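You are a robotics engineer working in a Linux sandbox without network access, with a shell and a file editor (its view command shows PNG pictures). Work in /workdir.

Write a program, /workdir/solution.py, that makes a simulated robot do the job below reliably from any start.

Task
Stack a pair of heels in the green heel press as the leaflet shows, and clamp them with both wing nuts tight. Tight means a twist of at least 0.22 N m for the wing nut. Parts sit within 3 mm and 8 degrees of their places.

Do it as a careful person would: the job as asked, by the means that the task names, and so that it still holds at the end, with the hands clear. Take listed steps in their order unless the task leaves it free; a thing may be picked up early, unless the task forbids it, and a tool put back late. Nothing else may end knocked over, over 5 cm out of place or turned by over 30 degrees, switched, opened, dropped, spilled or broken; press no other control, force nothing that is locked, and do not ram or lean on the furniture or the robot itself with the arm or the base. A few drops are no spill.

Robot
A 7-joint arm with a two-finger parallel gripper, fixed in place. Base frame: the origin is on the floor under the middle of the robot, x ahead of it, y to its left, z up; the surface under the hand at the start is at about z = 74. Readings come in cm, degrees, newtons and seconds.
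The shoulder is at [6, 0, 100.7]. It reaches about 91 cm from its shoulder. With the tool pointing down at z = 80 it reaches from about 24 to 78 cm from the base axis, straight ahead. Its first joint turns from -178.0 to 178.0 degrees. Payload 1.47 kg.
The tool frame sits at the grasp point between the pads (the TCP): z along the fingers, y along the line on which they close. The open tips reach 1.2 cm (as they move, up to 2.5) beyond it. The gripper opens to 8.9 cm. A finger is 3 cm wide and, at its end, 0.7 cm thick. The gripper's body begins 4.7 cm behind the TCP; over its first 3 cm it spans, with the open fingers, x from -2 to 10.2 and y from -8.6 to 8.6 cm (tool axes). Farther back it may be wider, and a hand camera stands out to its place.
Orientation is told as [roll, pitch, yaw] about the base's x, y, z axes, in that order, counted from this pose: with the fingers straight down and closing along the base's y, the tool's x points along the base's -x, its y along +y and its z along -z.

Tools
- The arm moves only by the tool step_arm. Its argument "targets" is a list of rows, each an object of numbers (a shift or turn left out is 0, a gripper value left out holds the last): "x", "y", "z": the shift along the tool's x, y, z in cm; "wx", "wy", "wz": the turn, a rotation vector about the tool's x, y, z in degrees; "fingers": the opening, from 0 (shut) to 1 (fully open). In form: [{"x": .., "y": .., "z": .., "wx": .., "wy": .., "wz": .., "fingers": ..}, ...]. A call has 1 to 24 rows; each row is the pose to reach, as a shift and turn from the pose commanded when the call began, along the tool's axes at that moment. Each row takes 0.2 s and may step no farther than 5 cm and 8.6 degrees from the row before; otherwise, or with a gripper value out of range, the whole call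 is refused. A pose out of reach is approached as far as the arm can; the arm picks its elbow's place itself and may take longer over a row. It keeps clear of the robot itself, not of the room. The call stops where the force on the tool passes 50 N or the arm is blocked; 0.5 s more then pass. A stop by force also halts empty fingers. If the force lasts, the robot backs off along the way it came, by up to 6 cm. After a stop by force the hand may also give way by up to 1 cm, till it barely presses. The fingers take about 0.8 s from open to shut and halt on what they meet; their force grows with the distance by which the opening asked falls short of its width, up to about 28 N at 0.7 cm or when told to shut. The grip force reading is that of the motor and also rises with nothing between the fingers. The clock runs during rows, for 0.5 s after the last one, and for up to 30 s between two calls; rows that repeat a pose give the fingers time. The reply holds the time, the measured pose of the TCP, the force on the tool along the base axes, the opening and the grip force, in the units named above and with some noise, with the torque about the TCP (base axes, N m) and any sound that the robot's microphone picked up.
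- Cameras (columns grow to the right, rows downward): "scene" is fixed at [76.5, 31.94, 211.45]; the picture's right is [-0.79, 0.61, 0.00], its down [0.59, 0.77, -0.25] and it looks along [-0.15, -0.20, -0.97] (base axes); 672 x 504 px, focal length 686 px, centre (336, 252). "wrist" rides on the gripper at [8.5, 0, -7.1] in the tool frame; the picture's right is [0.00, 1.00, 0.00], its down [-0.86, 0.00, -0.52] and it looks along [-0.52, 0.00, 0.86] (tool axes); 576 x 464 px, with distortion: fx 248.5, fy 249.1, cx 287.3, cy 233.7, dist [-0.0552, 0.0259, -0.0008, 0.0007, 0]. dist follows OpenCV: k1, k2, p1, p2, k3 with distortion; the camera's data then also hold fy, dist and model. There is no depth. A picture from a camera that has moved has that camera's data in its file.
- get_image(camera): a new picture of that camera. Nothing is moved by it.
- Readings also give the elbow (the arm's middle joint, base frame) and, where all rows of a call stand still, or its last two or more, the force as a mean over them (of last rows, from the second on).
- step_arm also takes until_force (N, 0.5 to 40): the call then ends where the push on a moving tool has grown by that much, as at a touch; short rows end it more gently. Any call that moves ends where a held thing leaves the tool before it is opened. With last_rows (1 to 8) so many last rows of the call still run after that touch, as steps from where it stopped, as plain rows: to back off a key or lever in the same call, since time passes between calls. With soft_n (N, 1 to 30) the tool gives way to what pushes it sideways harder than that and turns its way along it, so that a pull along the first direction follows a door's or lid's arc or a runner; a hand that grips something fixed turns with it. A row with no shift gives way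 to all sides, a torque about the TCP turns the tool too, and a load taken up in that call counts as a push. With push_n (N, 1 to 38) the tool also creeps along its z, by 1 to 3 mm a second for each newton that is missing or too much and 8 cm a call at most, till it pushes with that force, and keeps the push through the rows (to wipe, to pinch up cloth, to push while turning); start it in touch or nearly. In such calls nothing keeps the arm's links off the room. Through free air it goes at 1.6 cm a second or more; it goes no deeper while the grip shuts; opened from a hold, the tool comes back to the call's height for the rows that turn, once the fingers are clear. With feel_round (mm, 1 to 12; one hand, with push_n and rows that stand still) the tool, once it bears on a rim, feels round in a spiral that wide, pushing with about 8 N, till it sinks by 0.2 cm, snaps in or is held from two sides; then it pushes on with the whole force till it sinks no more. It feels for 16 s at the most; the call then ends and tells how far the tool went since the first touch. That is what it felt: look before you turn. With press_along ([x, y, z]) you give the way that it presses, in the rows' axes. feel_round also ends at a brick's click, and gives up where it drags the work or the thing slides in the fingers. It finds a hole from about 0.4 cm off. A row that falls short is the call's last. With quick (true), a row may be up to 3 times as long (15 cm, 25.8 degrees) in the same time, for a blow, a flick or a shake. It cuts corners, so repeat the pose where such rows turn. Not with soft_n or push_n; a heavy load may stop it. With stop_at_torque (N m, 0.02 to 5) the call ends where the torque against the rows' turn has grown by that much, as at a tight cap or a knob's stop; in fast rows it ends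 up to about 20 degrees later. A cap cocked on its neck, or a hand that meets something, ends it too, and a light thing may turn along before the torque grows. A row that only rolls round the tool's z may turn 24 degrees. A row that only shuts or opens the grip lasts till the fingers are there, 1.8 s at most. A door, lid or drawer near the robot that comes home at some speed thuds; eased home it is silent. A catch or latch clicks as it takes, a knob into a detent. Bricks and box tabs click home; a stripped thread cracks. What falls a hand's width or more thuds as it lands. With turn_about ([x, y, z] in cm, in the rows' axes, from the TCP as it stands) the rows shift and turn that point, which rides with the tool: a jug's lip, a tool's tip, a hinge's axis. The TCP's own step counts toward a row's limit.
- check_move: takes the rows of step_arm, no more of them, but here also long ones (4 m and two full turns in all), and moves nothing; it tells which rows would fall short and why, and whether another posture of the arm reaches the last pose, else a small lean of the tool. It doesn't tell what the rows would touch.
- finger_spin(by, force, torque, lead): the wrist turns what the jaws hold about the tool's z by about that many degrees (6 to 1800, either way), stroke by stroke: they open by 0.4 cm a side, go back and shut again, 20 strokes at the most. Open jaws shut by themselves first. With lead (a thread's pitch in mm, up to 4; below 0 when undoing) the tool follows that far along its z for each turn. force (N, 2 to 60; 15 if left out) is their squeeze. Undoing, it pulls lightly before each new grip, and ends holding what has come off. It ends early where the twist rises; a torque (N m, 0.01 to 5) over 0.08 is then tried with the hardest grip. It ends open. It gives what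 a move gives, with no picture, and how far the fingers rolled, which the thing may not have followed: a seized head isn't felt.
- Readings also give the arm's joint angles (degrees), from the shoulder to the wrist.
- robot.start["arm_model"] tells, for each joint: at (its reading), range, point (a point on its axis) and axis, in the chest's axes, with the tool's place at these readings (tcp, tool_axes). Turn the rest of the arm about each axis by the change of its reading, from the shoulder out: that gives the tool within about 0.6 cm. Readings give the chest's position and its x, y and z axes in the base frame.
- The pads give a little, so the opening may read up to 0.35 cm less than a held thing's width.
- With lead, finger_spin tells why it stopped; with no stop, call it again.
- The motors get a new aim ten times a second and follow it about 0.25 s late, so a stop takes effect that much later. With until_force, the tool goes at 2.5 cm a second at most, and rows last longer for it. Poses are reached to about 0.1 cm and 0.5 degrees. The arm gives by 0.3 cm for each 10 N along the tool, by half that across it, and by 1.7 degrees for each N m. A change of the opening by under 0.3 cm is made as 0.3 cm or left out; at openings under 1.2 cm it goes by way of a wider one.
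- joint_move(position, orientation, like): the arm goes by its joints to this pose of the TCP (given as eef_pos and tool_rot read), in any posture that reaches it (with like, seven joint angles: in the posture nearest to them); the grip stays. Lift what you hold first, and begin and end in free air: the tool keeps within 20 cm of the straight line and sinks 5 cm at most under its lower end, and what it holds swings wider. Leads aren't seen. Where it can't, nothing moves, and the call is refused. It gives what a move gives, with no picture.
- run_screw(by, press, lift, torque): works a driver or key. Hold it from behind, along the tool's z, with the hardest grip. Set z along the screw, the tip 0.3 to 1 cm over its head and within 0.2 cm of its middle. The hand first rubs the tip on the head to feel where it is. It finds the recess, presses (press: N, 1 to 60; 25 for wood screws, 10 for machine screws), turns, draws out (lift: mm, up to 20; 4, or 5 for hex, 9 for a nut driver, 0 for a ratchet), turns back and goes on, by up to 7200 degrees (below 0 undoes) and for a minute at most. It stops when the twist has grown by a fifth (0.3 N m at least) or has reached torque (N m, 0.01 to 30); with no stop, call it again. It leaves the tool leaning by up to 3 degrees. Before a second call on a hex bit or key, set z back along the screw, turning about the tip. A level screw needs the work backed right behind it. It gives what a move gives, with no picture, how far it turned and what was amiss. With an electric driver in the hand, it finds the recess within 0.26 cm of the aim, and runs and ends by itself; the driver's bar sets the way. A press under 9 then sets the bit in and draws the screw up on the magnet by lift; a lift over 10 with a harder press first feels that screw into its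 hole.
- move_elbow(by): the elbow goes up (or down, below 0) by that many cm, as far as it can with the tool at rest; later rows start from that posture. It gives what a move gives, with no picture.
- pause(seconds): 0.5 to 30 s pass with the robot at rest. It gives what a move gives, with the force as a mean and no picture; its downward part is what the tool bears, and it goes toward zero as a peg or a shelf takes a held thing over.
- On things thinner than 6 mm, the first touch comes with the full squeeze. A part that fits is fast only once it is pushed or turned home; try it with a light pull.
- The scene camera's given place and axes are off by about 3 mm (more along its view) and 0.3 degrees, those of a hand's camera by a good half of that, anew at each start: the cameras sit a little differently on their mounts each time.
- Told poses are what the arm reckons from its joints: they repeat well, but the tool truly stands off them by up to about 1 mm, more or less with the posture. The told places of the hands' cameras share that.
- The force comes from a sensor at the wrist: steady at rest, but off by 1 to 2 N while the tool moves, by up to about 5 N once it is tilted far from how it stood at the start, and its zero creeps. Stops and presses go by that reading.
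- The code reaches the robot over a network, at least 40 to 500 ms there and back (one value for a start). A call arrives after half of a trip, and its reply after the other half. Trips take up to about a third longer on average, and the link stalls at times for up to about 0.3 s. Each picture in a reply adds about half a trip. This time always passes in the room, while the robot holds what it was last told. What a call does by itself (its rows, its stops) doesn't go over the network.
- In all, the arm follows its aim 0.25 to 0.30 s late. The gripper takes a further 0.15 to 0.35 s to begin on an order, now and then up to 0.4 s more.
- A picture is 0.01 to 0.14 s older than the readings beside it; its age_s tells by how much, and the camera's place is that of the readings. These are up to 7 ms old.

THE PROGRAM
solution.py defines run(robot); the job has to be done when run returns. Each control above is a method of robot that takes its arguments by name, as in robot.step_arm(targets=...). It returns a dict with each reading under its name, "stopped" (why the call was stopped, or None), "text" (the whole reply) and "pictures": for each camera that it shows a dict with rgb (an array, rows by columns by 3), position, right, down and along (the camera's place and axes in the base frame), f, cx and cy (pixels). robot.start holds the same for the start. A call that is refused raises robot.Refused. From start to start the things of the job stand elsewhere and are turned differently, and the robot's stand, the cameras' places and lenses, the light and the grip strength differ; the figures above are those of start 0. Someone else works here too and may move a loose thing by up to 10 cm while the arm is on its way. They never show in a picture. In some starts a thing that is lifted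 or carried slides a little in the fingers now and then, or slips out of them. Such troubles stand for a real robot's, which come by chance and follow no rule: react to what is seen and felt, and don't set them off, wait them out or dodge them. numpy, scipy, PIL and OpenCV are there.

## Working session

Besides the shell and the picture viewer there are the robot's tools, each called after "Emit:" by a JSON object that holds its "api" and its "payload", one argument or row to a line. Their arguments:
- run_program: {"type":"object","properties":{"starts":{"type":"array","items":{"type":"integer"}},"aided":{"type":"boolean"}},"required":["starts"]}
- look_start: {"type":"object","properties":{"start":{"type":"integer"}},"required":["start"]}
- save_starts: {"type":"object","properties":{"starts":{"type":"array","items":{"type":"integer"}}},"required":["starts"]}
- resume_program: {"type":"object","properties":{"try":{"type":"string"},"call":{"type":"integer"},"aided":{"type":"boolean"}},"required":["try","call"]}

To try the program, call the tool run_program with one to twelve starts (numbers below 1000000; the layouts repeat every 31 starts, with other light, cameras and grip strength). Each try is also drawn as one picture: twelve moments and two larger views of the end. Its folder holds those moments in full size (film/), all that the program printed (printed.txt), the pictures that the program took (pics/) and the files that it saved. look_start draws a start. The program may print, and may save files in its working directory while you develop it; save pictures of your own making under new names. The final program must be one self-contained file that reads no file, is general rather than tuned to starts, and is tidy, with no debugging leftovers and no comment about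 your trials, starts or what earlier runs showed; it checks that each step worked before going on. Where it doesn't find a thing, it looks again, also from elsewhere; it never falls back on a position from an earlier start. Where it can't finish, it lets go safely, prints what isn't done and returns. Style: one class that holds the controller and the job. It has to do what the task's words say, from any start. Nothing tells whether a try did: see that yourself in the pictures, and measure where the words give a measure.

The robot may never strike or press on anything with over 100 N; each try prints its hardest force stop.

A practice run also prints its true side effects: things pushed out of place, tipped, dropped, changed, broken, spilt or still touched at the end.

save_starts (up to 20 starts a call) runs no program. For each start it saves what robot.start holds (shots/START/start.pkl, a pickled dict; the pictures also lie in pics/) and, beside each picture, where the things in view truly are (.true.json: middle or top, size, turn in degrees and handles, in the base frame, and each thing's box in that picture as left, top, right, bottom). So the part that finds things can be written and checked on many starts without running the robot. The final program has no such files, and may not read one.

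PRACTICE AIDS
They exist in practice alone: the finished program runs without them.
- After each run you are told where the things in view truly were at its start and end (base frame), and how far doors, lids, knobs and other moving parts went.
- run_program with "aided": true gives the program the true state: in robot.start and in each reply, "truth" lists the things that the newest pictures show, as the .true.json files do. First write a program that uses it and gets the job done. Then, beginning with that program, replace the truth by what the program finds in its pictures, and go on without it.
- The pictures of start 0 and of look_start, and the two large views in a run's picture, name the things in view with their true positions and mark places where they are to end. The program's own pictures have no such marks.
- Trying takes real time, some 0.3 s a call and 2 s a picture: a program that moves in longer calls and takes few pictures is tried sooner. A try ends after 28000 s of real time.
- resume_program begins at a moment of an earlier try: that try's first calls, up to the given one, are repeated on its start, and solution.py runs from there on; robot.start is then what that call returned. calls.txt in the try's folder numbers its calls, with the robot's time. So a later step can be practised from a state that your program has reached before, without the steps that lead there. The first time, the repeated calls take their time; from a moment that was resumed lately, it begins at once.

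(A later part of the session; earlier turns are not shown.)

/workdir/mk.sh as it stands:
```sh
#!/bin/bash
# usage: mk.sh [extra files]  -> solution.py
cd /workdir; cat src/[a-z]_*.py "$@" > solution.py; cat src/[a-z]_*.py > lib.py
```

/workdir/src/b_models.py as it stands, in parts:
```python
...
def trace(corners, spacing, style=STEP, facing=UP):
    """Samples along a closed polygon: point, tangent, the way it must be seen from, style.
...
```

```bash
cd /workdir
grep -v "^      #" runs/010_start9/log.txt | cut -c1-190 | head -90; grep -B12 -A8 MISHAP runs/010_start9/log.txt | grep "#" | cut -c1-230
```

```text
press (52.11 -1.54 74.06 y179.8 t0.0) mount [-0.15  0.    0.01 -0.01  0.31 -0.04] leaflets ['(52.68 -20.00 74.02 y179.7 t0.0)', '(106.05 -20.44 74.00 y179.1 t0.0)']
known ['wood', 'pres', 'dark', 'dark', 'pale', 'oxbl', 'oxbl', 'tan ', 'tan ', 'rubb', 'rubb', 'wing', 'wing', 'pale'] rack (52.13 -14.17 74.00 y-0.5 t0.0)
FETCH dark lift at call 19 cpu 13
  grasp dark lift (68.88 3.72 74.00 y-120.6 t0.0) tool y59 lean 0 span 5.8 open 7.3 cost 1 final True err [ 0.09 -0.09  0.  ] yaw -121/-120.0 tilt 0/0
    grip dark lift [-0.03 -0.56  2.27] up [-0.01 -0.   -1.  ] x [-1.    0.    0.01] shift 0.07 final True agree 0.84 err [ 0.01 -0.11 -0.06] yaw -120/-120.0 tilt 1/0
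    grip dark lift [ 0.09 -0.58  2.25] up [-0.01 -0.   -1.  ] x [-1.   -0.    0.01] shift 0.14 final True agree 0.74 err [ 0.06 -0.01  0.02] yaw 180/180.0 tilt 0/1
FETCH dark lift at call 41 cpu 15
  grasp dark lift (29.48 -1.67 74.00 y168.9 t0.0) tool y126 lean 25 span 6.8 open 8.3 cost 58 final False err [ 0.07 -0.06 -0.  ] yaw 169/169.0 tilt 0/0
    grip dark lift [-0.76 -0.08  2.36] up [ 0.42  0.   -0.91] x [ 0.66 -0.68  0.3 ] shift 0.09 final False agree 0.78 err [ 0.1  -0.07  0.02] yaw 169/169.0 tilt 0/0
  set down (52.50 10.00 74.00 y165.0 t0.0)
FETCH dark lift at call 61 cpu 18
  grasp dark lift (52.47 10.07 73.99 y165.1 t0.0) tool y-25 lean 12 span 6.1 open 7.6 cost 28 final True err [ 0.11 -0.01 -0.01] yaw 165/165.0 tilt 0/0
MISHAP the dark lift slipped out of the fingers
FETCH dark lift at call 74 cpu 21
  grasp dark lift (53.03 10.81 73.99 y162.7 t0.0) tool y-17 lean 0 span 5.8 open 7.3 cost 4 final True err [ 0.15  0.04 -0.01] yaw 163/163.0 tilt 0/0
    grip dark lift [-0.02 -0.62  2.29] up [-0.02 -0.   -1.  ] x [-1.    0.    0.02] shift 0.09 final True agree 0.85 err [0.03 0.   0.01] yaw 163/163.0 tilt 1/0
    grip dark lift [-0.03 -0.57  2.28] up [-0.01 -0.   -1.  ] x [-1.    0.    0.01] shift 0.07 final True agree 0.78 err [ 0.    0.01 -0.01] yaw 180/-180.0 tilt 0/1
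    grip dark lift [-0.07 -0.58  2.29] up [-0.01 -0.   -1.  ] x [-1.    0.    0.01] shift 0.04 final True agree 0.81 err [-0.01 -0.01 -0.05] yaw 180/-180.0 tilt 0/1
    grip dark lift [-0.02 -0.58  2.3 ] up [-0.01 -0.   -1.  ] x [-1.    0.    0.01] shift 0.05 final True agree 0.81 err [ 0.06  0.03 -0.07] yaw 180/180.0 tilt 0/1
    grip dark lift [-0.03 -0.58  2.31] up [-0.02 -0.   -1.  ] x [-1.    0.    0.02] shift 0.03 final True agree 0.76 err [ 0.04 -0.01 -0.01] yaw 180/179.0 tilt 1/0
FETCH pale lift at call 110 cpu 23
  grasp pale lift (67.76 16.30 74.00 y-146.8 t0.0) tool y33 lean 0 span 5.5 open 7.0 cost 1 final True err [0.1  0.02 0.  ] yaw -147/-147.0 tilt 0/0
    grip pale lift [-0.01 -0.4   2.27] up [-0.02 -0.   -1.  ] x [-1.   -0.01  0.02] shift 0.13 final True agree 0.88 err [ 0.05 -0.06  0.08] yaw -147/-147.0 tilt 1/0
    grip pale lift [ 0.06 -0.43  2.27] up [-0.03  0.   -1.  ] x [-1.   -0.01  0.03] shift 0.08 final True agree 0.87 err [ 0.08 -0.04  0.05] yaw 180/-179.0 tilt 0/1
FETCH pale lift at call 131 cpu 24
  grasp pale lift (37.70 18.64 73.99 y39.4 t0.0) tool y-131 lean 0 span 5.8 open 7.3 cost 10 final True err [ 0.12 -0.01 -0.01] yaw 39/39.0 tilt 0/0
    grip pale lift [-0.01 -0.42  2.26] up [-0.02 -0.01 -1.  ] x [-0.99 -0.17  0.02] shift 0.18 final True agree 0.83 err [ 0.09 -0.02  0.01] yaw 40/40.0 tilt 1/0
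    grip pale lift [-0.   -0.27  2.25] up [-0.01 -0.02 -1.  ] x [-0.99 -0.17  0.01] shift 0.15 final True agree 0.71 err [ 0.1  -0.   -0.02] yaw -180/-180.0 tilt 1/1
    grip pale lift [ 0.01 -0.3   2.27] up [-0.01 -0.02 -1.  ] x [-0.99 -0.16  0.01] shift 0.04 final True agree 0.72 err [0.1  0.03 0.01] yaw -180/-180.0 tilt 0/1
    grip pale lift [ 0.01 -0.26  2.27] up [-0.01 -0.01 -1.  ] x [-0.99 -0.16  0.01] shift 0.04 final True agree 0.72 err [ 0.05 -0.01 -0.02] yaw 180/180.0 tilt 0/1
    grip pale lift [ 0.   -0.3   2.26] up [-0.01 -0.01 -1.  ] x [-0.99 -0.16  0.01] shift 0.05 final True agree 0.72 err [ 0.08 -0.05 -0.02] yaw 180/180.0 tilt 0/1
FETCH oxblood lift at call 167 cpu 26
  grasp oxblood lift (33.73 -14.62 73.99 y-22.1 t0.0) tool y168 lean 12 span 5.5 open 7.0 cost 16 final True err [ 0.05 -0.04 -0.01] yaw -22/-22.0 tilt 0/0
    grip oxblood lift [-0.61 -0.25  2.49] up [ 0.2  -0.   -0.98] x [-0.97 -0.16 -0.2 ] shift 0.17 final True agree 0.73 err [ 0.11 -0.04  0.03] yaw -22/-22.0 tilt 0/0
    grip oxblood lift [-0.46 -0.16  2.5 ] up [ 0.18 -0.01 -0.98] x [-0.97 -0.17 -0.17] shift 0.21 final True agree 0.83 err [ 0.07 -0.02  0.05] yaw 180/180.0 tilt 1/1
    grip oxblood lift [-0.49 -0.18  2.51] up [ 0.19 -0.01 -0.98] x [-0.97 -0.17 -0.19] shift 0.08 final True agree 0.78 err [0.04 0.01 0.01] yaw 180/180.0 tilt 1/2
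FETCH oxblood lift at call 190 cpu 28
  grasp oxblood lift (84.63 -5.31 73.99 y-9.5 t0.0) tool y-9 lean 25 span 5.2 open 6.7 cost 46 final False err [ 0.08 -0.01 -0.01] yaw -9/-9.0 tilt 0/0
    grip oxblood lift [-1.05  0.31  2.46] up [ 0.36 -0.02 -0.93] x [ 0.93 -0.    0.36] shift 0.35 final False agree 0.70 err [ 0.04 -0.05  0.05] yaw -9/-9.0 tilt 4/0
  set down (55.00 10.00 74.00 y-15.0 t0.0)
FETCH oxblood lift at call 206 cpu 31
  grasp oxblood lift (55.11 10.03 73.98 y-16.0 t0.0) tool y164 lean 0 span 5.2 open 6.7 cost 3 final True err [ 0.09 -0.08 -0.02] yaw -16/-15.0 tilt 0/0
    grip oxblood lift [-0.03 -0.35  2.24] up [-0.03 -0.   -1.  ] x [-1.    0.    0.03] shift 0.23 final True agree 0.82 err [ 0.03 -0.08  0.12] yaw -16/-15.0 tilt 2/0
    grip oxblood lift [ 0.1  -0.31  2.28] up [-0.02 -0.   -1.  ] x [-1.    0.01  0.02] shift 0.15 final True agree 0.89 err [0.12 0.05 0.08] yaw 180/180.0 tilt 1/2
    grip oxblood lift [ 0.09 -0.28  2.27] up [-0.02 -0.   -1.  ] x [-1.    0.01  0.02] shift 0.04 final True agree 0.90 err [0.1  0.04 0.09] yaw 180/180.0 tilt 0/2
FETCH tan lift at call 229 cpu 33
  grasp tan lift (41.50 9.71 74.00 y-174.2 t0.0) tool y6 lean 0 span 4.9 open 6.4 cost 1 final True err [ 0.12 -0.04 -0.  ] yaw -174/-174.0 tilt 0/0
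    grip tan lift [ 0.07 -0.09  2.46] up [-0.02 -0.   -1.  ] x [-1.   -0.    0.02] shift 0.14 final True agree 0.87 err [ 0.12 -0.02  0.09] yaw -175/-175.0 tilt 2/0
    grip tan lift [ 0.02 -0.11  2.41] up [-0.02 -0.   -1.  ] x [-1.    0.    0.02] shift 0.09 final True agree 0.89 err [ 0.1  -0.    0.06] yaw -180/-180.0 tilt 0/2
    grip tan lift [ 0.05 -0.12  2.4 ] up [-0.03 -0.   -1.  ] x [-1.   -0.    0.03] shift 0.04 final True agree 0.90 err [ 0.07 -0.02  0.07] yaw 180/180.0 tilt 1/1
    grip tan lift [ 0.08 -0.12  2.39] up [-0.02 -0.   -1.  ] x [-1.   -0.    0.02] shift 0.03 final True agree 0.90 err [0.12 0.01 0.03] yaw 180/180.0 tilt 0/2
    grip tan lift [ 0.06 -0.13  2.36] up [-0.02 -0.   -1.  ] x [-1.    0.    0.02] shift 0.04 final True agree 0.90 err [0.06 0.02 0.11] yaw 180/179.0 tilt 0/2
FETCH tan lift at call 265 cpu 34
  grasp tan lift (31.70 7.43 73.99 y-9.8 t0.0) tool y170 lean 25 span 4.9 open 6.4 cost 51 final False err [ 0.13 -0.02 -0.01] yaw -10/-10.0 tilt 0/0
    grip tan lift [-1.32 -0.18  2.54] up [ 0.44  0.01 -0.9 ] x [-0.9  -0.01 -0.44] shift 0.17 final False agree 0.70 err [ 0.14 -0.06 -0.03] yaw -10/-10.0 tilt 1/0
  set down (52.50 10.00 74.00 y-15.0 t0.0)
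FETCH tan lift at call 281 cpu 37
  grasp tan lift (52.47 10.06 73.99 y-15.2 t0.0) tool y165 lean 0 span 4.9 open 6.4 cost 3 final True err [ 0.11  0.   -0.01] yaw -15/-15.0 tilt 0/0
    grip tan lift [-0.06 -0.21  2.43] up [-0.03  0.   -1.  ] x [-1.   -0.    0.03] shift 0.12 final True agree 0.92 err [ 0.08 -0.08  0.02] yaw -15/-15.0 tilt 2/1
    grip tan lift [ 0.08 -0.13  2.38] up [-0.02 -0.   -1.  ] x [-1.    0.    0.02] shift 0.18 final True agree 0.86 err [ 0.08 -0.04  0.01] yaw 180/180.0 tilt 0/2
    grip tan lift [ 0.07 -0.14  2.36] up [-0.03 -0.01 -1.  ] x [-1.    0.01  0.03] shift 0.04 final True agree 0.88 err [0.12 0.05 0.06] yaw -180/-180.0 tilt 0/1
FETCH rubber top piece at call 304 cpu 38
  grasp rubber top piece (53.95 19.50 73.99 y-68.1 t0.0) tool y112 lean 0 span 4.7 open 6.2 cost 1 final True err [ 0.09  0.02 -0.01] yaw -68/-68.0 tilt 0/0
    grip rubber top piece [ 0.02 -0.04  2.34] up [-0.05  0.   -1.  ] x [-1.   -0.01  0.05] shift 0.23 final True agree 0.74 err [-0.02 -0.04  0.13] yaw -69/-68.0 tilt 3/0
    grip rubber top piece [ 0.11 -0.01  2.39] up [-0.04 -0.   -1.  ] x [-1.   -0.01  0.04] shift 0.15 final True agree 0.78 err [0.11 0.02 0.11] yaw 179/-180.0 tilt 1/3
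FETCH rubber top piece at call 325 cpu 40
  grasp rubber top piece (72.82 -9.33 73.99 y40.5 t0.0) tool y-129 lean 0 span 5.0 open 6.5 cost 9 final True err [ 0.09  0.   -0.01] yaw 41/40.0 tilt 0/0
    grip rubber top piece [-0.09  0.02  2.5 ] up [-0.01  0.01 -1.  ] x [-0.98 -0.19  0.01] shift 0.21 final True agree 0.88 err [ 0.22  0.07 -0.12] yaw 40/41.0 tilt 1/0
    grip rubber top piece [-0.06  0.1   2.51] up [-0.    0.01 -1.  ] x [-0.98 -0.19  0.  ] shift 0.10 final True agree 0.84 err [-0.07 -0.05 -0.17] yaw 180/-179.0 tilt 1/1
    grip rubber top piece [-0.14  0.12  2.51] up [-0.01  0.01 -1.  ] x [-0.98 -0.18  0.  ] shift 0.08 final True agree 0.86 err [-0.19 -0.07 -0.11] yaw 179/-179.0 tilt 0/1
    grip rubber top piece [-0.1   0.13  2.53] up [-0.    0.02 -1.  ] x [-0.98 -0.18 -0.  ] shift 0.07 final True agree 0.80 err [-0.07 -0.05 -0.2 ] yaw -180/-179.0 tilt 1/1
    grip rubber top piece [-0.11  0.09  2.55] up [ 0.    0.01 -1.  ] x [-0.98 -0.18 -0.01] shift 0.06 final True agree 0.82 err [-0.15 -0.05 -0.19] yaw 180/-179.0 tilt 1/1
    grip rubber top piece [-0.13  0.08  2.54] up [ 0.01  0.02 -1.  ] x [-0.98 -0.18 -0.01] shift 0.04 final True agree 0.82 err [-0.13 -0.04 -0.19] yaw 180/-179.0 tilt 0/1
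    grip rubber top piece [-0.13  0.11  2.5 ] up [ 0.01  0.02 -1.  ] x [-0.98 -0.17 -0.01] shift 0.06 final True agree 0.79 err [-0.18 -0.1  -0.14] yaw 180/-179.0 tilt 1/1
    grip rubber top piece [-0.11  0.11  2.54] up [-0.    0.01 -1.  ] x [-0.98 -0.18  0.  ] shift 0.08 final True agree 0.79 err [-0.17 -0.03 -0.19] yaw 179/-179.0 tilt 1/1
    grip rubber top piece [-0.12  0.09  2.51] up [ 0.    0.02 -1.  ] x [-0.98 -0.18 -0.  ] shift 0.05 final True agree 0.83 err [-0.14 -0.07 -0.14] yaw 180/-179.0 tilt 0/1
    grip rubber top piece [-0.1   0.13  2.49] up [ 0.    0.02 -1.  ] x [-0.98 -0.18 -0.  ] shift 0.06 final True agree 0.80 err [-0.16 -0.02 -0.14] yaw 180/-179.0 tilt 0/1
    grip rubber top piece [-0.08  0.08  2.48] up [-0.    0.02 -1.  ] x [-0.98 -0.18  0.  ] shift 0.06 final True agree 0.84 err [-0.16 -0.02 -0.08] yaw -180/-178.0 tilt 0/1
    grip rubber top piece [-0.05  0.11  2.49] up [-0.01  0.02 -1.  ] x [-0.98 -0.18  0.01] shift 0.06 final True agree 0.86 err [-0.05 -0.11 -0.14] yaw 179/-179.0 tilt 0/1
    grip rubber top piece [-0.06  0.12  2.52] up [-0.01  0.02 -1.  ] x [-0.98 -0.19  0.01] shift 0.04 final True agree 0.82 err [-0.08  0.01 -0.15] yaw 180/-178.0 tilt 0/1
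    grip rubber top piece [-0.1   0.1   2.49] up [-0.01  0.01 -1.  ] x [-0.98 -0.18  0.01] shift 0.06 final True agree 0.83 err [-0.1  -0.03 -0.17] yaw 180/-178.0 tilt 0/1
    grip rubber top piece [-0.08  0.11  2.49] up [-0.01  0.02 -1.  ] x [-0.98 -0.18  0.01] shift 0.03 final True agree 0.84 err [-0.14 -0.04 -0.14] yaw -180/-178.0 tilt 0/1
    grip rubber top piece [-0.14  0.1   2.49] up [-0.01  0.01 -1.  ] x [-0.98 -0.18  0.  ] shift 0.06 final True agree 0.85 err [-0.11 -0.07 -0.11] yaw -180/-178.0 tilt 0/1
    grip rubber top piece [-0.09  0.08  2.49] up [-0.01  0.02 -1.  ] x [-0.99 -0.17  0.01] shift 0.07 final True agree 0.85 err [-0.16 -0.02 -0.15] yaw -180/-179.0 tilt 0/0
    grip rubber top piece [-0.1   0.07  2.5 ] up [-0.01  0.02 -1.  ] x [-0.99 -0.17  0.01] shift 0.02 final True agree 0.88 err [-0.11 -0.06 -0.17] yaw 180/-179.0 tilt 0/1
  set down (52.50 10.00 74.00 y180.0 t0.0)
FETCH rubber top piece at call 427 cpu 44
  grasp rubber top piece (52.68 9.99 73.99 y-178.8 t0.0) tool y1 lean 0 span 4.7 open 6.2 cost 3 final True err [ 0.09 -0.06 -0.01] yaw -179/-178.0 tilt 0/0
    grip rubber top piece [-0.02 -0.05  2.32] up [-0.05  0.   -1.  ] x [-1.   -0.01  0.05] shift 0.25 final True agree 0.75 err [0.1  0.02 0.16] yaw -179/-179.0 tilt 3/0
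    grip rubber top piece [-0.12 -0.04  2.37] up [-0.03  0.   -1.  ] x [-1.   -0.01  0.03] shift 0.13 final True agree 0.80 err [0.09 0.02 0.05] yaw 180/-180.0 tilt 1/3
      #62 join   t108 [52.35, 9.44, 83.34] [0.0, 0.0, 165.1] F[-0.5, -0.5, -0.1] T[0.09, -0.07, 0.0] w8.44 
      #63 picture
      #64 join   t110 [52.37, 9.62, 83.48] [-0.1, 11.9, 155.2] F[-0.4, -0.2, -0.3] T[0.03, -0.07, 0.03] w8.44 
      #65 picture
      #66 step (3, {'x': -0.76, 'y': -0.03, 'z': 3.43, 'wx': -0.12, 'wy': 0.1, 'wz': 0.09, 'fingers': 0.86})  t113 [52.38, 9.71, 79.99] [0.0, 11.9, 155.1] F[-0.2, -0.7, -0.1] T[0.08, -0.04, 0.04] w7.63 
      #67 step (1, {'fingers': 0.86})  t114 [52.38, 9.71, 79.99] [0.0, 11.9, 155.1] F[-0.2, -0.2, 0.2] T[0.02, -0.03, 0.02] w7.63 
      #68 step (10, {'x': -0.67, 'y': 0.05, 'z': 3.15, 'wy': 0.1}) {'until_force': 4} t116 [52.32, 9.65, 76.75] [0.0, 11.9, 155.1] F[-0.4, -0.2, -0.2] T[0.01, -0.07, 0.03] w7.63 
      #69 step (12, {'x': -0.26, 'z': 1.25}) {'until_force': 4} t119 [52.4, 9.67, 75.97] [0.0, 11.8, 155.1] F[-0.5, -0.2, 0.5] T[0.02, -0.05, 0.02] w7.63 stopped in row 9: the force on the tool changed by as much as was asked; the
      #70 step (2, {'x': 0.06, 'z': -0.49, 'wy': 0.2})  t120 [52.36, 9.62, 76.4] [0.2, 12.5, 155.1] F[-0.5, -0.3, 0.1] T[0.03, -0.08, 0.03] w7.63 
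      #71 step (1, {'fingers': 0.0})  t122 [52.41, 9.66, 76.64] [-0.1, 12.5, 155.1] F[-1.0, -0.6, 3.5] T[0.13, -0.17, 0.05] w5.92 
      #72 step (5, {'x': 0.97, 'z': -4.39})  t124 [52.27, 9.68, 79.05] [0.1, 12.5, 154.9] F[-0.3, -0.6, -0.2] T[0.08, -0.05, 0.04] w0.00 stopped in row 3: the held thing left the tool; the commanded pose is now the measured one
      #73 step (5, {'x': 1.08, 'z': -4.88})  t125 [52.24, 9.7, 84.03] [0.0, 12.5, 154.9] F[-0.5, -0.5, -0.1] T[0.05, -0.08, 0.03] w0.00 
      #74 picture
      #75 join   t128 [52.75, 10.19, 83.27] [0.1, 0.1, 162.8] F[-0.5, -0.5, 0.3] T[0.08, -0.09, 0.01] w0.00 
      #76 picture
      #77 step (3, {'x': 0.08, 'y': -0.08, 'z': 3.51, 'wx': 0.1, 'wy': -0.1, 'wz': 0.1, 'fingers': 0.82})  t130 [52.89, 10.24, 79.79] [-0.2, -0.1, 162.7] F[-0.3, -0.4, 0.1] T[0.06, -0.04, 0.0] w7.27 
      #78 step (1, {'fingers': 0.82})  t131 [52.88, 10.24, 79.79] [-0.2, -0.1, 162.7] F[-0.3, -0.2, 0.0] T[0.02, -0.05, 0.01] w7.27 
```

```bash
cd /workdir && ls && wc -l src/*.py dbg/*.py && cat src/a_geometry.py src/b_models.py
```

```text
base.py
cam.py
dbg
dv.py
lib.py
mk.sh
mont.py
pics
runs
shots
solution.py
src
start0
t1.py
t2.py
t3.py
t4.py
t5.py
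t6.py
t7.py
v
  260 src/a_geometry.py
  115 src/b_models.py
  255 src/c_vision.py
  273 src/d_finding.py
  114 src/e_grasps.py
  589 src/f_job.py
   56 dbg/collect.py
   62 dbg/trace.py
 1724 total
"""Stack a pair of heels in the green heel press and clamp them with both wing nuts.

Lengths are in cm and angles in degrees. A pose is a 4 x 4 matrix in the base frame.
The press frame lies on the bench midway between the studs: x runs from stud to stud
and y points to the round backs of the heels.
"""
from itertools import islice, product
from types import SimpleNamespace

import cv2
import numpy as np
from scipy.spatial import ConvexHull
from scipy.spatial.transform import Rotation

# ------------------------------------------------------------------------------ poses

X, Y, Z = 0, 1, 2
UP = np.array([0.0, 0.0, 1.0])


def rotations(axis, radians):
    """Rotation matrices about one coordinate axis, for any array of angles."""
    i, j = (axis + 1) % 3, (axis + 2) % 3
    matrix = np.zeros(np.shape(radians) + (3, 3))
    matrix[..., axis, axis] = 1
    matrix[..., i, i] = matrix[..., j, j] = np.cos(radians)
    matrix[..., j, i] = np.sin(radians)
    matrix[..., i, j] = -matrix[..., j, i]
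    return matrix


def frame(axes, origin=(0, 0, 0)):
    pose = np.eye(4)
    pose[:3, :3], pose[:3, 3] = axes, origin
    return pose


def shift(x=0.0, y=0.0, z=0.0):
    return frame(np.eye(3), (x, y, z))


def turn(axis, degrees):
    return frame(rotations(axis, np.radians(degrees)))


def twist(values):
    """The pose given by a shift and a rotation vector."""
    return frame(Rotation.from_rotvec(values[3:], degrees=True).as_matrix(), values[:3])


def untwist(pose):
    return np.r_[pose[:3, 3], Rotation.from_matrix(pose[:3, :3]).as_rotvec(degrees=True)]


def inverse(pose):
    return frame(pose[:3, :3].T, -pose[:3, :3].T @ pose[:3, 3])


def carry(pose, points):
    return np.asarray(points, float) @ pose[:3, :3].T + pose[:3, 3]


def raised(pose, height):
    return shift(z=height) @ pose


def heading(pose):
    return np.degrees(np.arctan2(pose[1, 0], pose[0, 0]))


def tilt(pose):
    return np.degrees(np.arccos(np.clip(pose[2, 2], -1, 1)))


def apart(first, second):
    """Horizontal distance between two poses."""
    return np.linalg.norm(first[:2, 3] - second[:2, 3])


def alike(first, second):
    """Whether two poses are nearly the same."""
    difference = untwist(inverse(first) @ second)
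    return np.linalg.norm(difference[:3]) < 2.5 and np.linalg.norm(difference[3:]) < 14


def unit(vectors):
    return vectors / (np.linalg.norm(vectors, axis=-1, keepdims=True) + 1e-12)


def box(xs, ys, zs):
    return np.array(list(product(xs, ys, zs)), float)


def arc(centre, radius, first, last, count):
    angles = np.radians(np.linspace(first, last, count))
    return np.asarray(centre) + radius * np.c_[np.cos(angles), np.sin(angles)]


def circle(centre, radius, count=12):
    return arc(centre, radius, 0, 360, count + 1)[:-1]


def level(outline, height):
    return np.c_[outline, np.full(len(outline), height)]


def prism(outline, bottom, top):
    return np.r_[level(outline, bottom), level(outline, top)]


def rectangle(half_x, half_y):
    return np.array([[half_x, -half_y], [half_x, half_y], [-half_x, half_y], [-half_x, -half_y]])


# -------------------------------------------------------------------------------- arm

BENCH_Z = 74.0
SHOULDER = np.array([6.0, 0.0, 100.7])
UPPER_ARM = np.array([5.25, 0.0, 29.3])
FOREARM = np.array([-7.75, 0.0, 34.25])
HAND = np.array([-7.6, 0.0, 24.68])
FLANGE_TO_TOOL = np.diag([-1.0, -1.0, 1.0])
TOOL_DOWN = turn(Y, 180)
JOINT_RANGE = np.array([[-168, 168], [-70, 112], [-80, 80], [34, 174],
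                        [-125, 125], [-88, 170], [-168, 168]])
FULL_OPENING = 8.89
PAD_HALF = 1.55
CAMERA_AT = np.array([8.5, 0.0, -7.1])
CAMERA_LOOK = np.array([-0.518, 0.0, 0.855])


def hand(yaw, lean=0.0):
    """Tool axes with the camera towards `yaw` and the fingers leaning out that way."""
    return turn(Z, yaw) @ turn(Y, -lean) @ turn(X, 180)


def forward(joints):
    """Tool pose, elbow and wrist point for the given joint angles."""
    q = np.radians(joints)
    upper = rotations(Z, q[0]) @ rotations(Y, q[1]) @ rotations(Z, q[2])
    fore = upper @ rotations(Y, q[3])
    last = fore @ rotations(Z, q[4]) @ rotations(Y, q[5])
    elbow = SHOULDER + upper @ UPPER_ARM
    wrist = elbow + fore @ FOREARM
    return frame(last @ rotations(Z, q[6]) @ FLANGE_TO_TOOL, wrist + last @ HAND), elbow, wrist


def postures(tool):
    """Joint angles that reach a tool pose, one or more for each angle of the last joint."""
    q7 = np.radians(np.arange(-168, 169, 3.0))
    last = tool[:3, :3] @ FLANGE_TO_TOOL @ rotations(Z, -q7)
    wrist = tool[:3, 3] - last @ HAND - SHOULDER
    upper, fore = np.linalg.norm(UPPER_ARM), np.linalg.norm(FOREARM)
    bend = ((wrist ** 2).sum(1) - upper ** 2 - fore ** 2) / (2 * upper * fore)
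    q4 = (np.arccos(np.clip(bend, -1, 1)) + np.arctan2(UPPER_ARM[0], UPPER_ARM[2])
          - np.arctan2(FOREARM[0], FOREARM[2]))
    in_fore = FOREARM + np.einsum("nji,j->ni", rotations(Y, q4), UPPER_ARM)
    in_hand = np.einsum("nji,nj->ni", last, wrist)
    sine = -in_hand[:, 1] / np.minimum(in_fore[:, 0], -1e-6)
    solvable = (abs(bend) < 1) & (abs(sine) < 1)
    found = []
    for q5 in (np.arcsin(np.clip(sine, -1, 1)), np.pi - np.arcsin(np.clip(sine, -1, 1))):
        q6 = (np.arctan2(in_fore[:, 0] * np.cos(q5), in_fore[:, 2])
              - np.arctan2(in_hand[:, 0], in_hand[:, 2]))
        arm = last @ rotations(Y, -q6) @ rotations(Z, -q5) @ rotations(Y, -q4)
        for side in (1, -1):
            q1 = np.arctan2(side * arm[:, 1, 2], side * arm[:, 0, 2])
            q2 = side * np.arccos(np.clip(arm[:, 2, 2], -1, 1))
            q3 = np.arctan2(side * arm[:, 2, 1], -side * arm[:, 2, 0])
            found.append(np.degrees(np.c_[q1, q2, q3, q4, q5, q6, q7])[solvable])
    joints = (np.concatenate(found) + 180) % 360 - 180
    return joints[((joints >= JOINT_RANGE[:, 0]) & (joints <= JOINT_RANGE[:, 1])).all(1)]


def strain(joints):
    """How awkward postures are: elbow swung aside, arm stretched or a joint near its end."""
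    q = np.asarray(joints).T
    return (abs(q[2]) + 0.3 * abs(q[4]) + 2 * np.maximum(0, abs(q[6]) - 150)
            + 3 * np.maximum(0, 50 - q[3]) + 2 * np.maximum(0, -70 - q[5]))


def posture(tool, near=None):
    """The easiest posture for a tool pose, or the one closest to `near`; None if out of reach."""
    joints = postures(tool)
    if not len(joints):
        return None
    cost = strain(joints)
    if near is not None:
        cost = 0.2 * cost + abs(joints - near).sum(1)
    return joints[cost.argmin()]


def tip_reach(opening):
    """How far the fingertips stand beyond the TCP: they swing forward as they close."""
    return np.sqrt(5.5 ** 2 - (opening / 2 - 0.9) ** 2) - 2.934


def finger_pieces(opening):
    """Convex pieces of both fingers and their links, in the tool frame."""
    tip, pad = tip_reach(opening), opening / 2
    pieces = [
        box((-PAD_HALF, PAD_HALF), (pad, pad + 0.72), (tip - 3.9, tip)),
        box((-1.1, 1.1), (pad + 0.3, pad + 1.42), (tip - 4.5, tip - 1.25)),
        np.r_[box((-1.2, 1.2), (pad + 0.3, pad + 1.5), (tip - 3.3,)),
              box((-1.2, 1.2), (pad + 1.0, pad + 3.7), (tip - 5.6, tip - 7.0))],
        np.r_[box((-1.9, 1.9), (pad + 0.35, pad + 1.85), (tip - 3.9, tip - 4.9)),
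              box((-1.9, 1.9), (1.2, 3.2), (-7.6,))],
        np.r_[box((-1.2, 1.2), (pad + 2.0, pad + 4.1), (tip - 6.2,)),
              box((-1.2, 1.2), (3.0, 5.8), (-8.6,))],
    ]
    return pieces + [piece * (1, -1, 1) for piece in pieces]


def finger_probes(opening):
    """Points on the fingers that stand for them when clearance is checked."""
    tip, pad = tip_reach(opening), opening / 2
    across = np.linspace(-PAD_HALF, PAD_HALF, 7)
    points = np.r_[box(across, (pad, pad + 0.72), (tip, tip - 0.7, tip - 1.5, tip - 2.5)),
                   box((-1.1, 0, 1.1), (pad + 1.42,), (tip - 1.25, tip - 2.2, tip - 3.3)),
                   box((-1.9, -0.6, 0.6, 1.9), (pad + 0.4, pad + 1.1, pad + 1.85), (tip - 4,)),
                   box((-1.2, -0.4, 0.4, 1.2), (pad + 2.6,), (tip - 4.6,)),
                   box((-1.2, -0.4, 0.4, 1.2), (pad + 3.3, pad + 4.0), (tip - 5.6, tip - 7))]
    return np.r_[points, points * (1, -1, 1)]


PALM_BALLS = np.r_[
    np.c_[box((-1, 1), np.arange(-3.3, 3.4, 1.1), (-5.7,)), np.full(14, 1.1)],
    np.c_[box((-1.5, 0, 1.5), np.arange(-4.5, 4.6, 1.5), (-7.6,)), np.full(21, 1.4)],
    np.c_[box((-1, 1), (-3, 0, 3), (-9.6, -12.5)), np.full(12, 3.0)],
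    np.c_[box((7.4, 9.2), (-1.2, 1.2), (-7.2, -9.2)), np.full(8, 1.5)],
    [[6.5, 0, -12, 2.0], [0, 0, -16, 5.2], [0, 0, -20, 5.5], [0, 0, -25, 5.5]],
]


def arm_balls(joints):
    """Balls (centre and radius) that cover the palm, the camera, the wrist and the forearm."""
    tool, elbow, wrist = forward(joints)
    links = np.linspace(wrist, elbow, 6)
    return np.r_[np.c_[carry(tool, PALM_BALLS[:, :3]), PALM_BALLS[:, 3]],
                 np.c_[links, np.full(len(links), 8.0)]]


def solid(points):
    """Face planes of the convex body that reaches from the points down through the bench."""
    planes = ConvexHull(np.r_[points, level(points[:, :2], BENCH_Z - 40)]).equations
    planes = planes[planes[:, 2] > -0.5]
    return planes[np.unique(planes.round(3), axis=0, return_index=True)[1]]


def bundle(solids):
    """Solids packed for `gaps`."""
    return np.concatenate(solids), np.cumsum([0] + [len(s) for s in solids[:-1]])


def gaps(points, bundled):
    """Distance from each point to the nearest solid; negative inside one."""
    planes, starts = bundled
    return np.maximum.reduceat(points @ planes[:, :3].T + planes[:, 3], starts, axis=1).min(1)


# ------------------------------------------------------------------------------ parts

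LAYERS = ("dark lift", "pale lift", "oxblood lift", "tan lift", "rubber top piece")
CAUL, BAR, NUT = "wooden caul", "pressure bar", "wing nut"
PRESS, RACK, LEAFLET = "heel press", "bar rest", "leaflet"
WANTED = {**dict.fromkeys(LAYERS, 2), CAUL: 1, BAR: 1, NUT: 2}

LAYER_THICKNESS = 0.8
BREAST_Y = -2.3
PLATE_TOP, PIN_TOP, STUD_TOP = 1.6, 5.6, 8.7
HEEL_X, HEEL_Y, STUD_X = 4.0, -0.12, 10.5
RACK_TOP, RACK_AHEAD = 1.2, 3.3
HUB_RADIUS, HUB_HEIGHT, WING_SPAN, THREAD_PITCH = 0.8, 1.25, 4.4, 0.125
WING = np.array([[0.75, 0.25], [1.2, 0.35], [2.2, 1.25], [2.15, 2.05], [1.92, 2.3],
                 [1.5, 2.3], [1.2, 2.12], [0.7, 1.35]])

STEP, HOLE, LINE = 0, 1, 2


def trace(corners, spacing, style=STEP, facing=UP):
    """Samples along a closed polygon: point, tangent, the way it must be seen from, style.

    With facing None a sample is seen from outside the polygon, which runs anticlockwise.
    """
    sides = np.roll(corners, -1, 0) - corners
    ends = np.cumsum(np.linalg.norm(sides, axis=1))
    count = max(int(ends[-1] / spacing), 8)
    along = (np.arange(count) + 0.5) * ends[-1] / count
    side = np.searchsorted(ends, along)
    tangents = unit(sides)[side]
    points = corners[side] + sides[side] - tangents * (ends[side] - along)[:, None]
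    faces = np.cross(tangents, UP) if facing is None else np.tile(facing, (count, 1))
    return np.c_[points, tangents, faces, np.full(count, style)]


def slab(outline, thickness, holes, hole_radius, spacing, colour):
    """A flat part with holes. Its frame lies in its underside, midway between the holes."""
    top = trace(level(outline, thickness), spacing)
    rims = [trace(level(circle(at, hole_radius, 48), thickness), 0.13, HOLE) for at in holes]
    edges = np.concatenate([top, trace(level(outline, 0), 2 * spacing, facing=None)] + rims)
    return SimpleNamespace(outline=outline, thickness=thickness, holes=np.array(holes), top=top,
                           hole_radius=hole_radius, edges=edges, colour=np.array(colour),
                           pieces=[prism(outline, 0, thickness)])


def heel_outline(width, length, breast=BREAST_Y):
    radius = width / 2
    return np.r_[[[-0.945 * radius, breast], [0.945 * radius, breast]],
                 arc((0, breast + length - radius), radius, 0, 180, 19)]


def heel_layer(width, length, colour):
    model = slab(heel_outline(width, length), LAYER_THICKNESS, [(0, -1.1), (0, 1.1)],
                 0.22, 0.3, colour)
    model.width, model.length = width, length
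    return model


def clamp_bar(width, thickness, colour):
    model = slab(rectangle(12, width / 2), thickness, [(-STUD_X, 0), (STUD_X, 0)],
                 0.46, 0.5, colour)
    model.width = width
    return model


def wing_nut():
    """Its frame lies in the foot of the hub: z along the bore, x along the wings."""
    wing = prism(WING, -0.17, 0.17)[:, [0, 2, 1]]
    return SimpleNamespace(pieces=[prism(circle((0, 0), HUB_RADIUS, 24), 0, HUB_HEIGHT),
                                   wing, wing * (-1, 1, 1)],
                           edges=trace(level(circle((0, 0), 0.4, 48), HUB_HEIGHT), 0.15, HOLE))


def heel_press():
    plate = np.concatenate([arc((x, y), 1.2, first, first + 90, 4) for x, y, first in (
        (11.7, 3.8, 0), (-11.7, 3.8, 90), (-11.7, -3.35, 180), (11.7, -3.35, 270))])
    lines = [trace(level(heel_outline(6.12, 6.12, -2.58) + (x, 0), PLATE_TOP + 0.04), 0.3, LINE)
             for x in (-HEEL_X, HEEL_X)]
    screws = [trace(level(circle(at, 0.38, 48), PLATE_TOP + 0.06), 0.2)
              for at in product((-11.51, 11.51), (-3.32, 3.7))]
    studs = [prism(circle((x, 0), 0.42, 8), 0, STUD_TOP) for x in (-STUD_X, STUD_X)]
    pins = [box((x - 0.2, x + 0.2), (-1.45, 1.2), (0, PIN_TOP)) for x in (-HEEL_X, HEEL_X)]
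    return SimpleNamespace(edges=np.concatenate(lines + screws),
                           pieces=[prism(plate, 0, PLATE_TOP)] + studs + pins)


def bar_rest():
    rails = [rectangle(0.6, 4.8) + (x, 0) for x in (-7, 7)]
    return SimpleNamespace(
        edges=np.concatenate([trace(level(rail, RACK_TOP), 0.4) for rail in rails]),
        pieces=[prism(rail, 0, RACK_TOP) for rail in rails] + [prism(rectangle(7, 0.9), 0, 0.4)])


def leaflet():
    """A card on a stand. Its frame lies under the middle of the lower edge; it leans along y."""
    face = np.array([[-21, 0, 0.7], [21, 0, 0.7], [21, 15.0, 26.7], [-21, 15.0, 26.7]])
    return SimpleNamespace(edges=trace(face, 1.5, facing=np.array([0, -0.866, 0.5])),
                           pieces=[np.r_[face, box((-21, 21), (0, 19.3), (0,))]])


MODELS = {
    "dark lift": heel_layer(5.8, 5.8, (-0.54, 0.14, -0.11)),
    "pale lift": heel_layer(5.4, 5.5, (0.37, -0.03, -0.04)),
    "oxblood lift": heel_layer(5.0, 5.2, (-0.44, 0.56, -0.21)),
    "tan lift": heel_layer(4.6, 4.9, (-0.06, 0.27, 0.30)),
    "rubber top piece": heel_layer(4.3, 4.7, (-0.9, -0.18, -0.29)),
    CAUL: clamp_bar(3.6, 1.2, (0.4, 0.06, 0.05)),
    BAR: clamp_bar(2.0, 0.8, (0.4, -0.14, -0.24)),
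    NUT: wing_nut(),
    PRESS: heel_press(),
    RACK: bar_rest(),
    LEAFLET: leaflet(),
}
```

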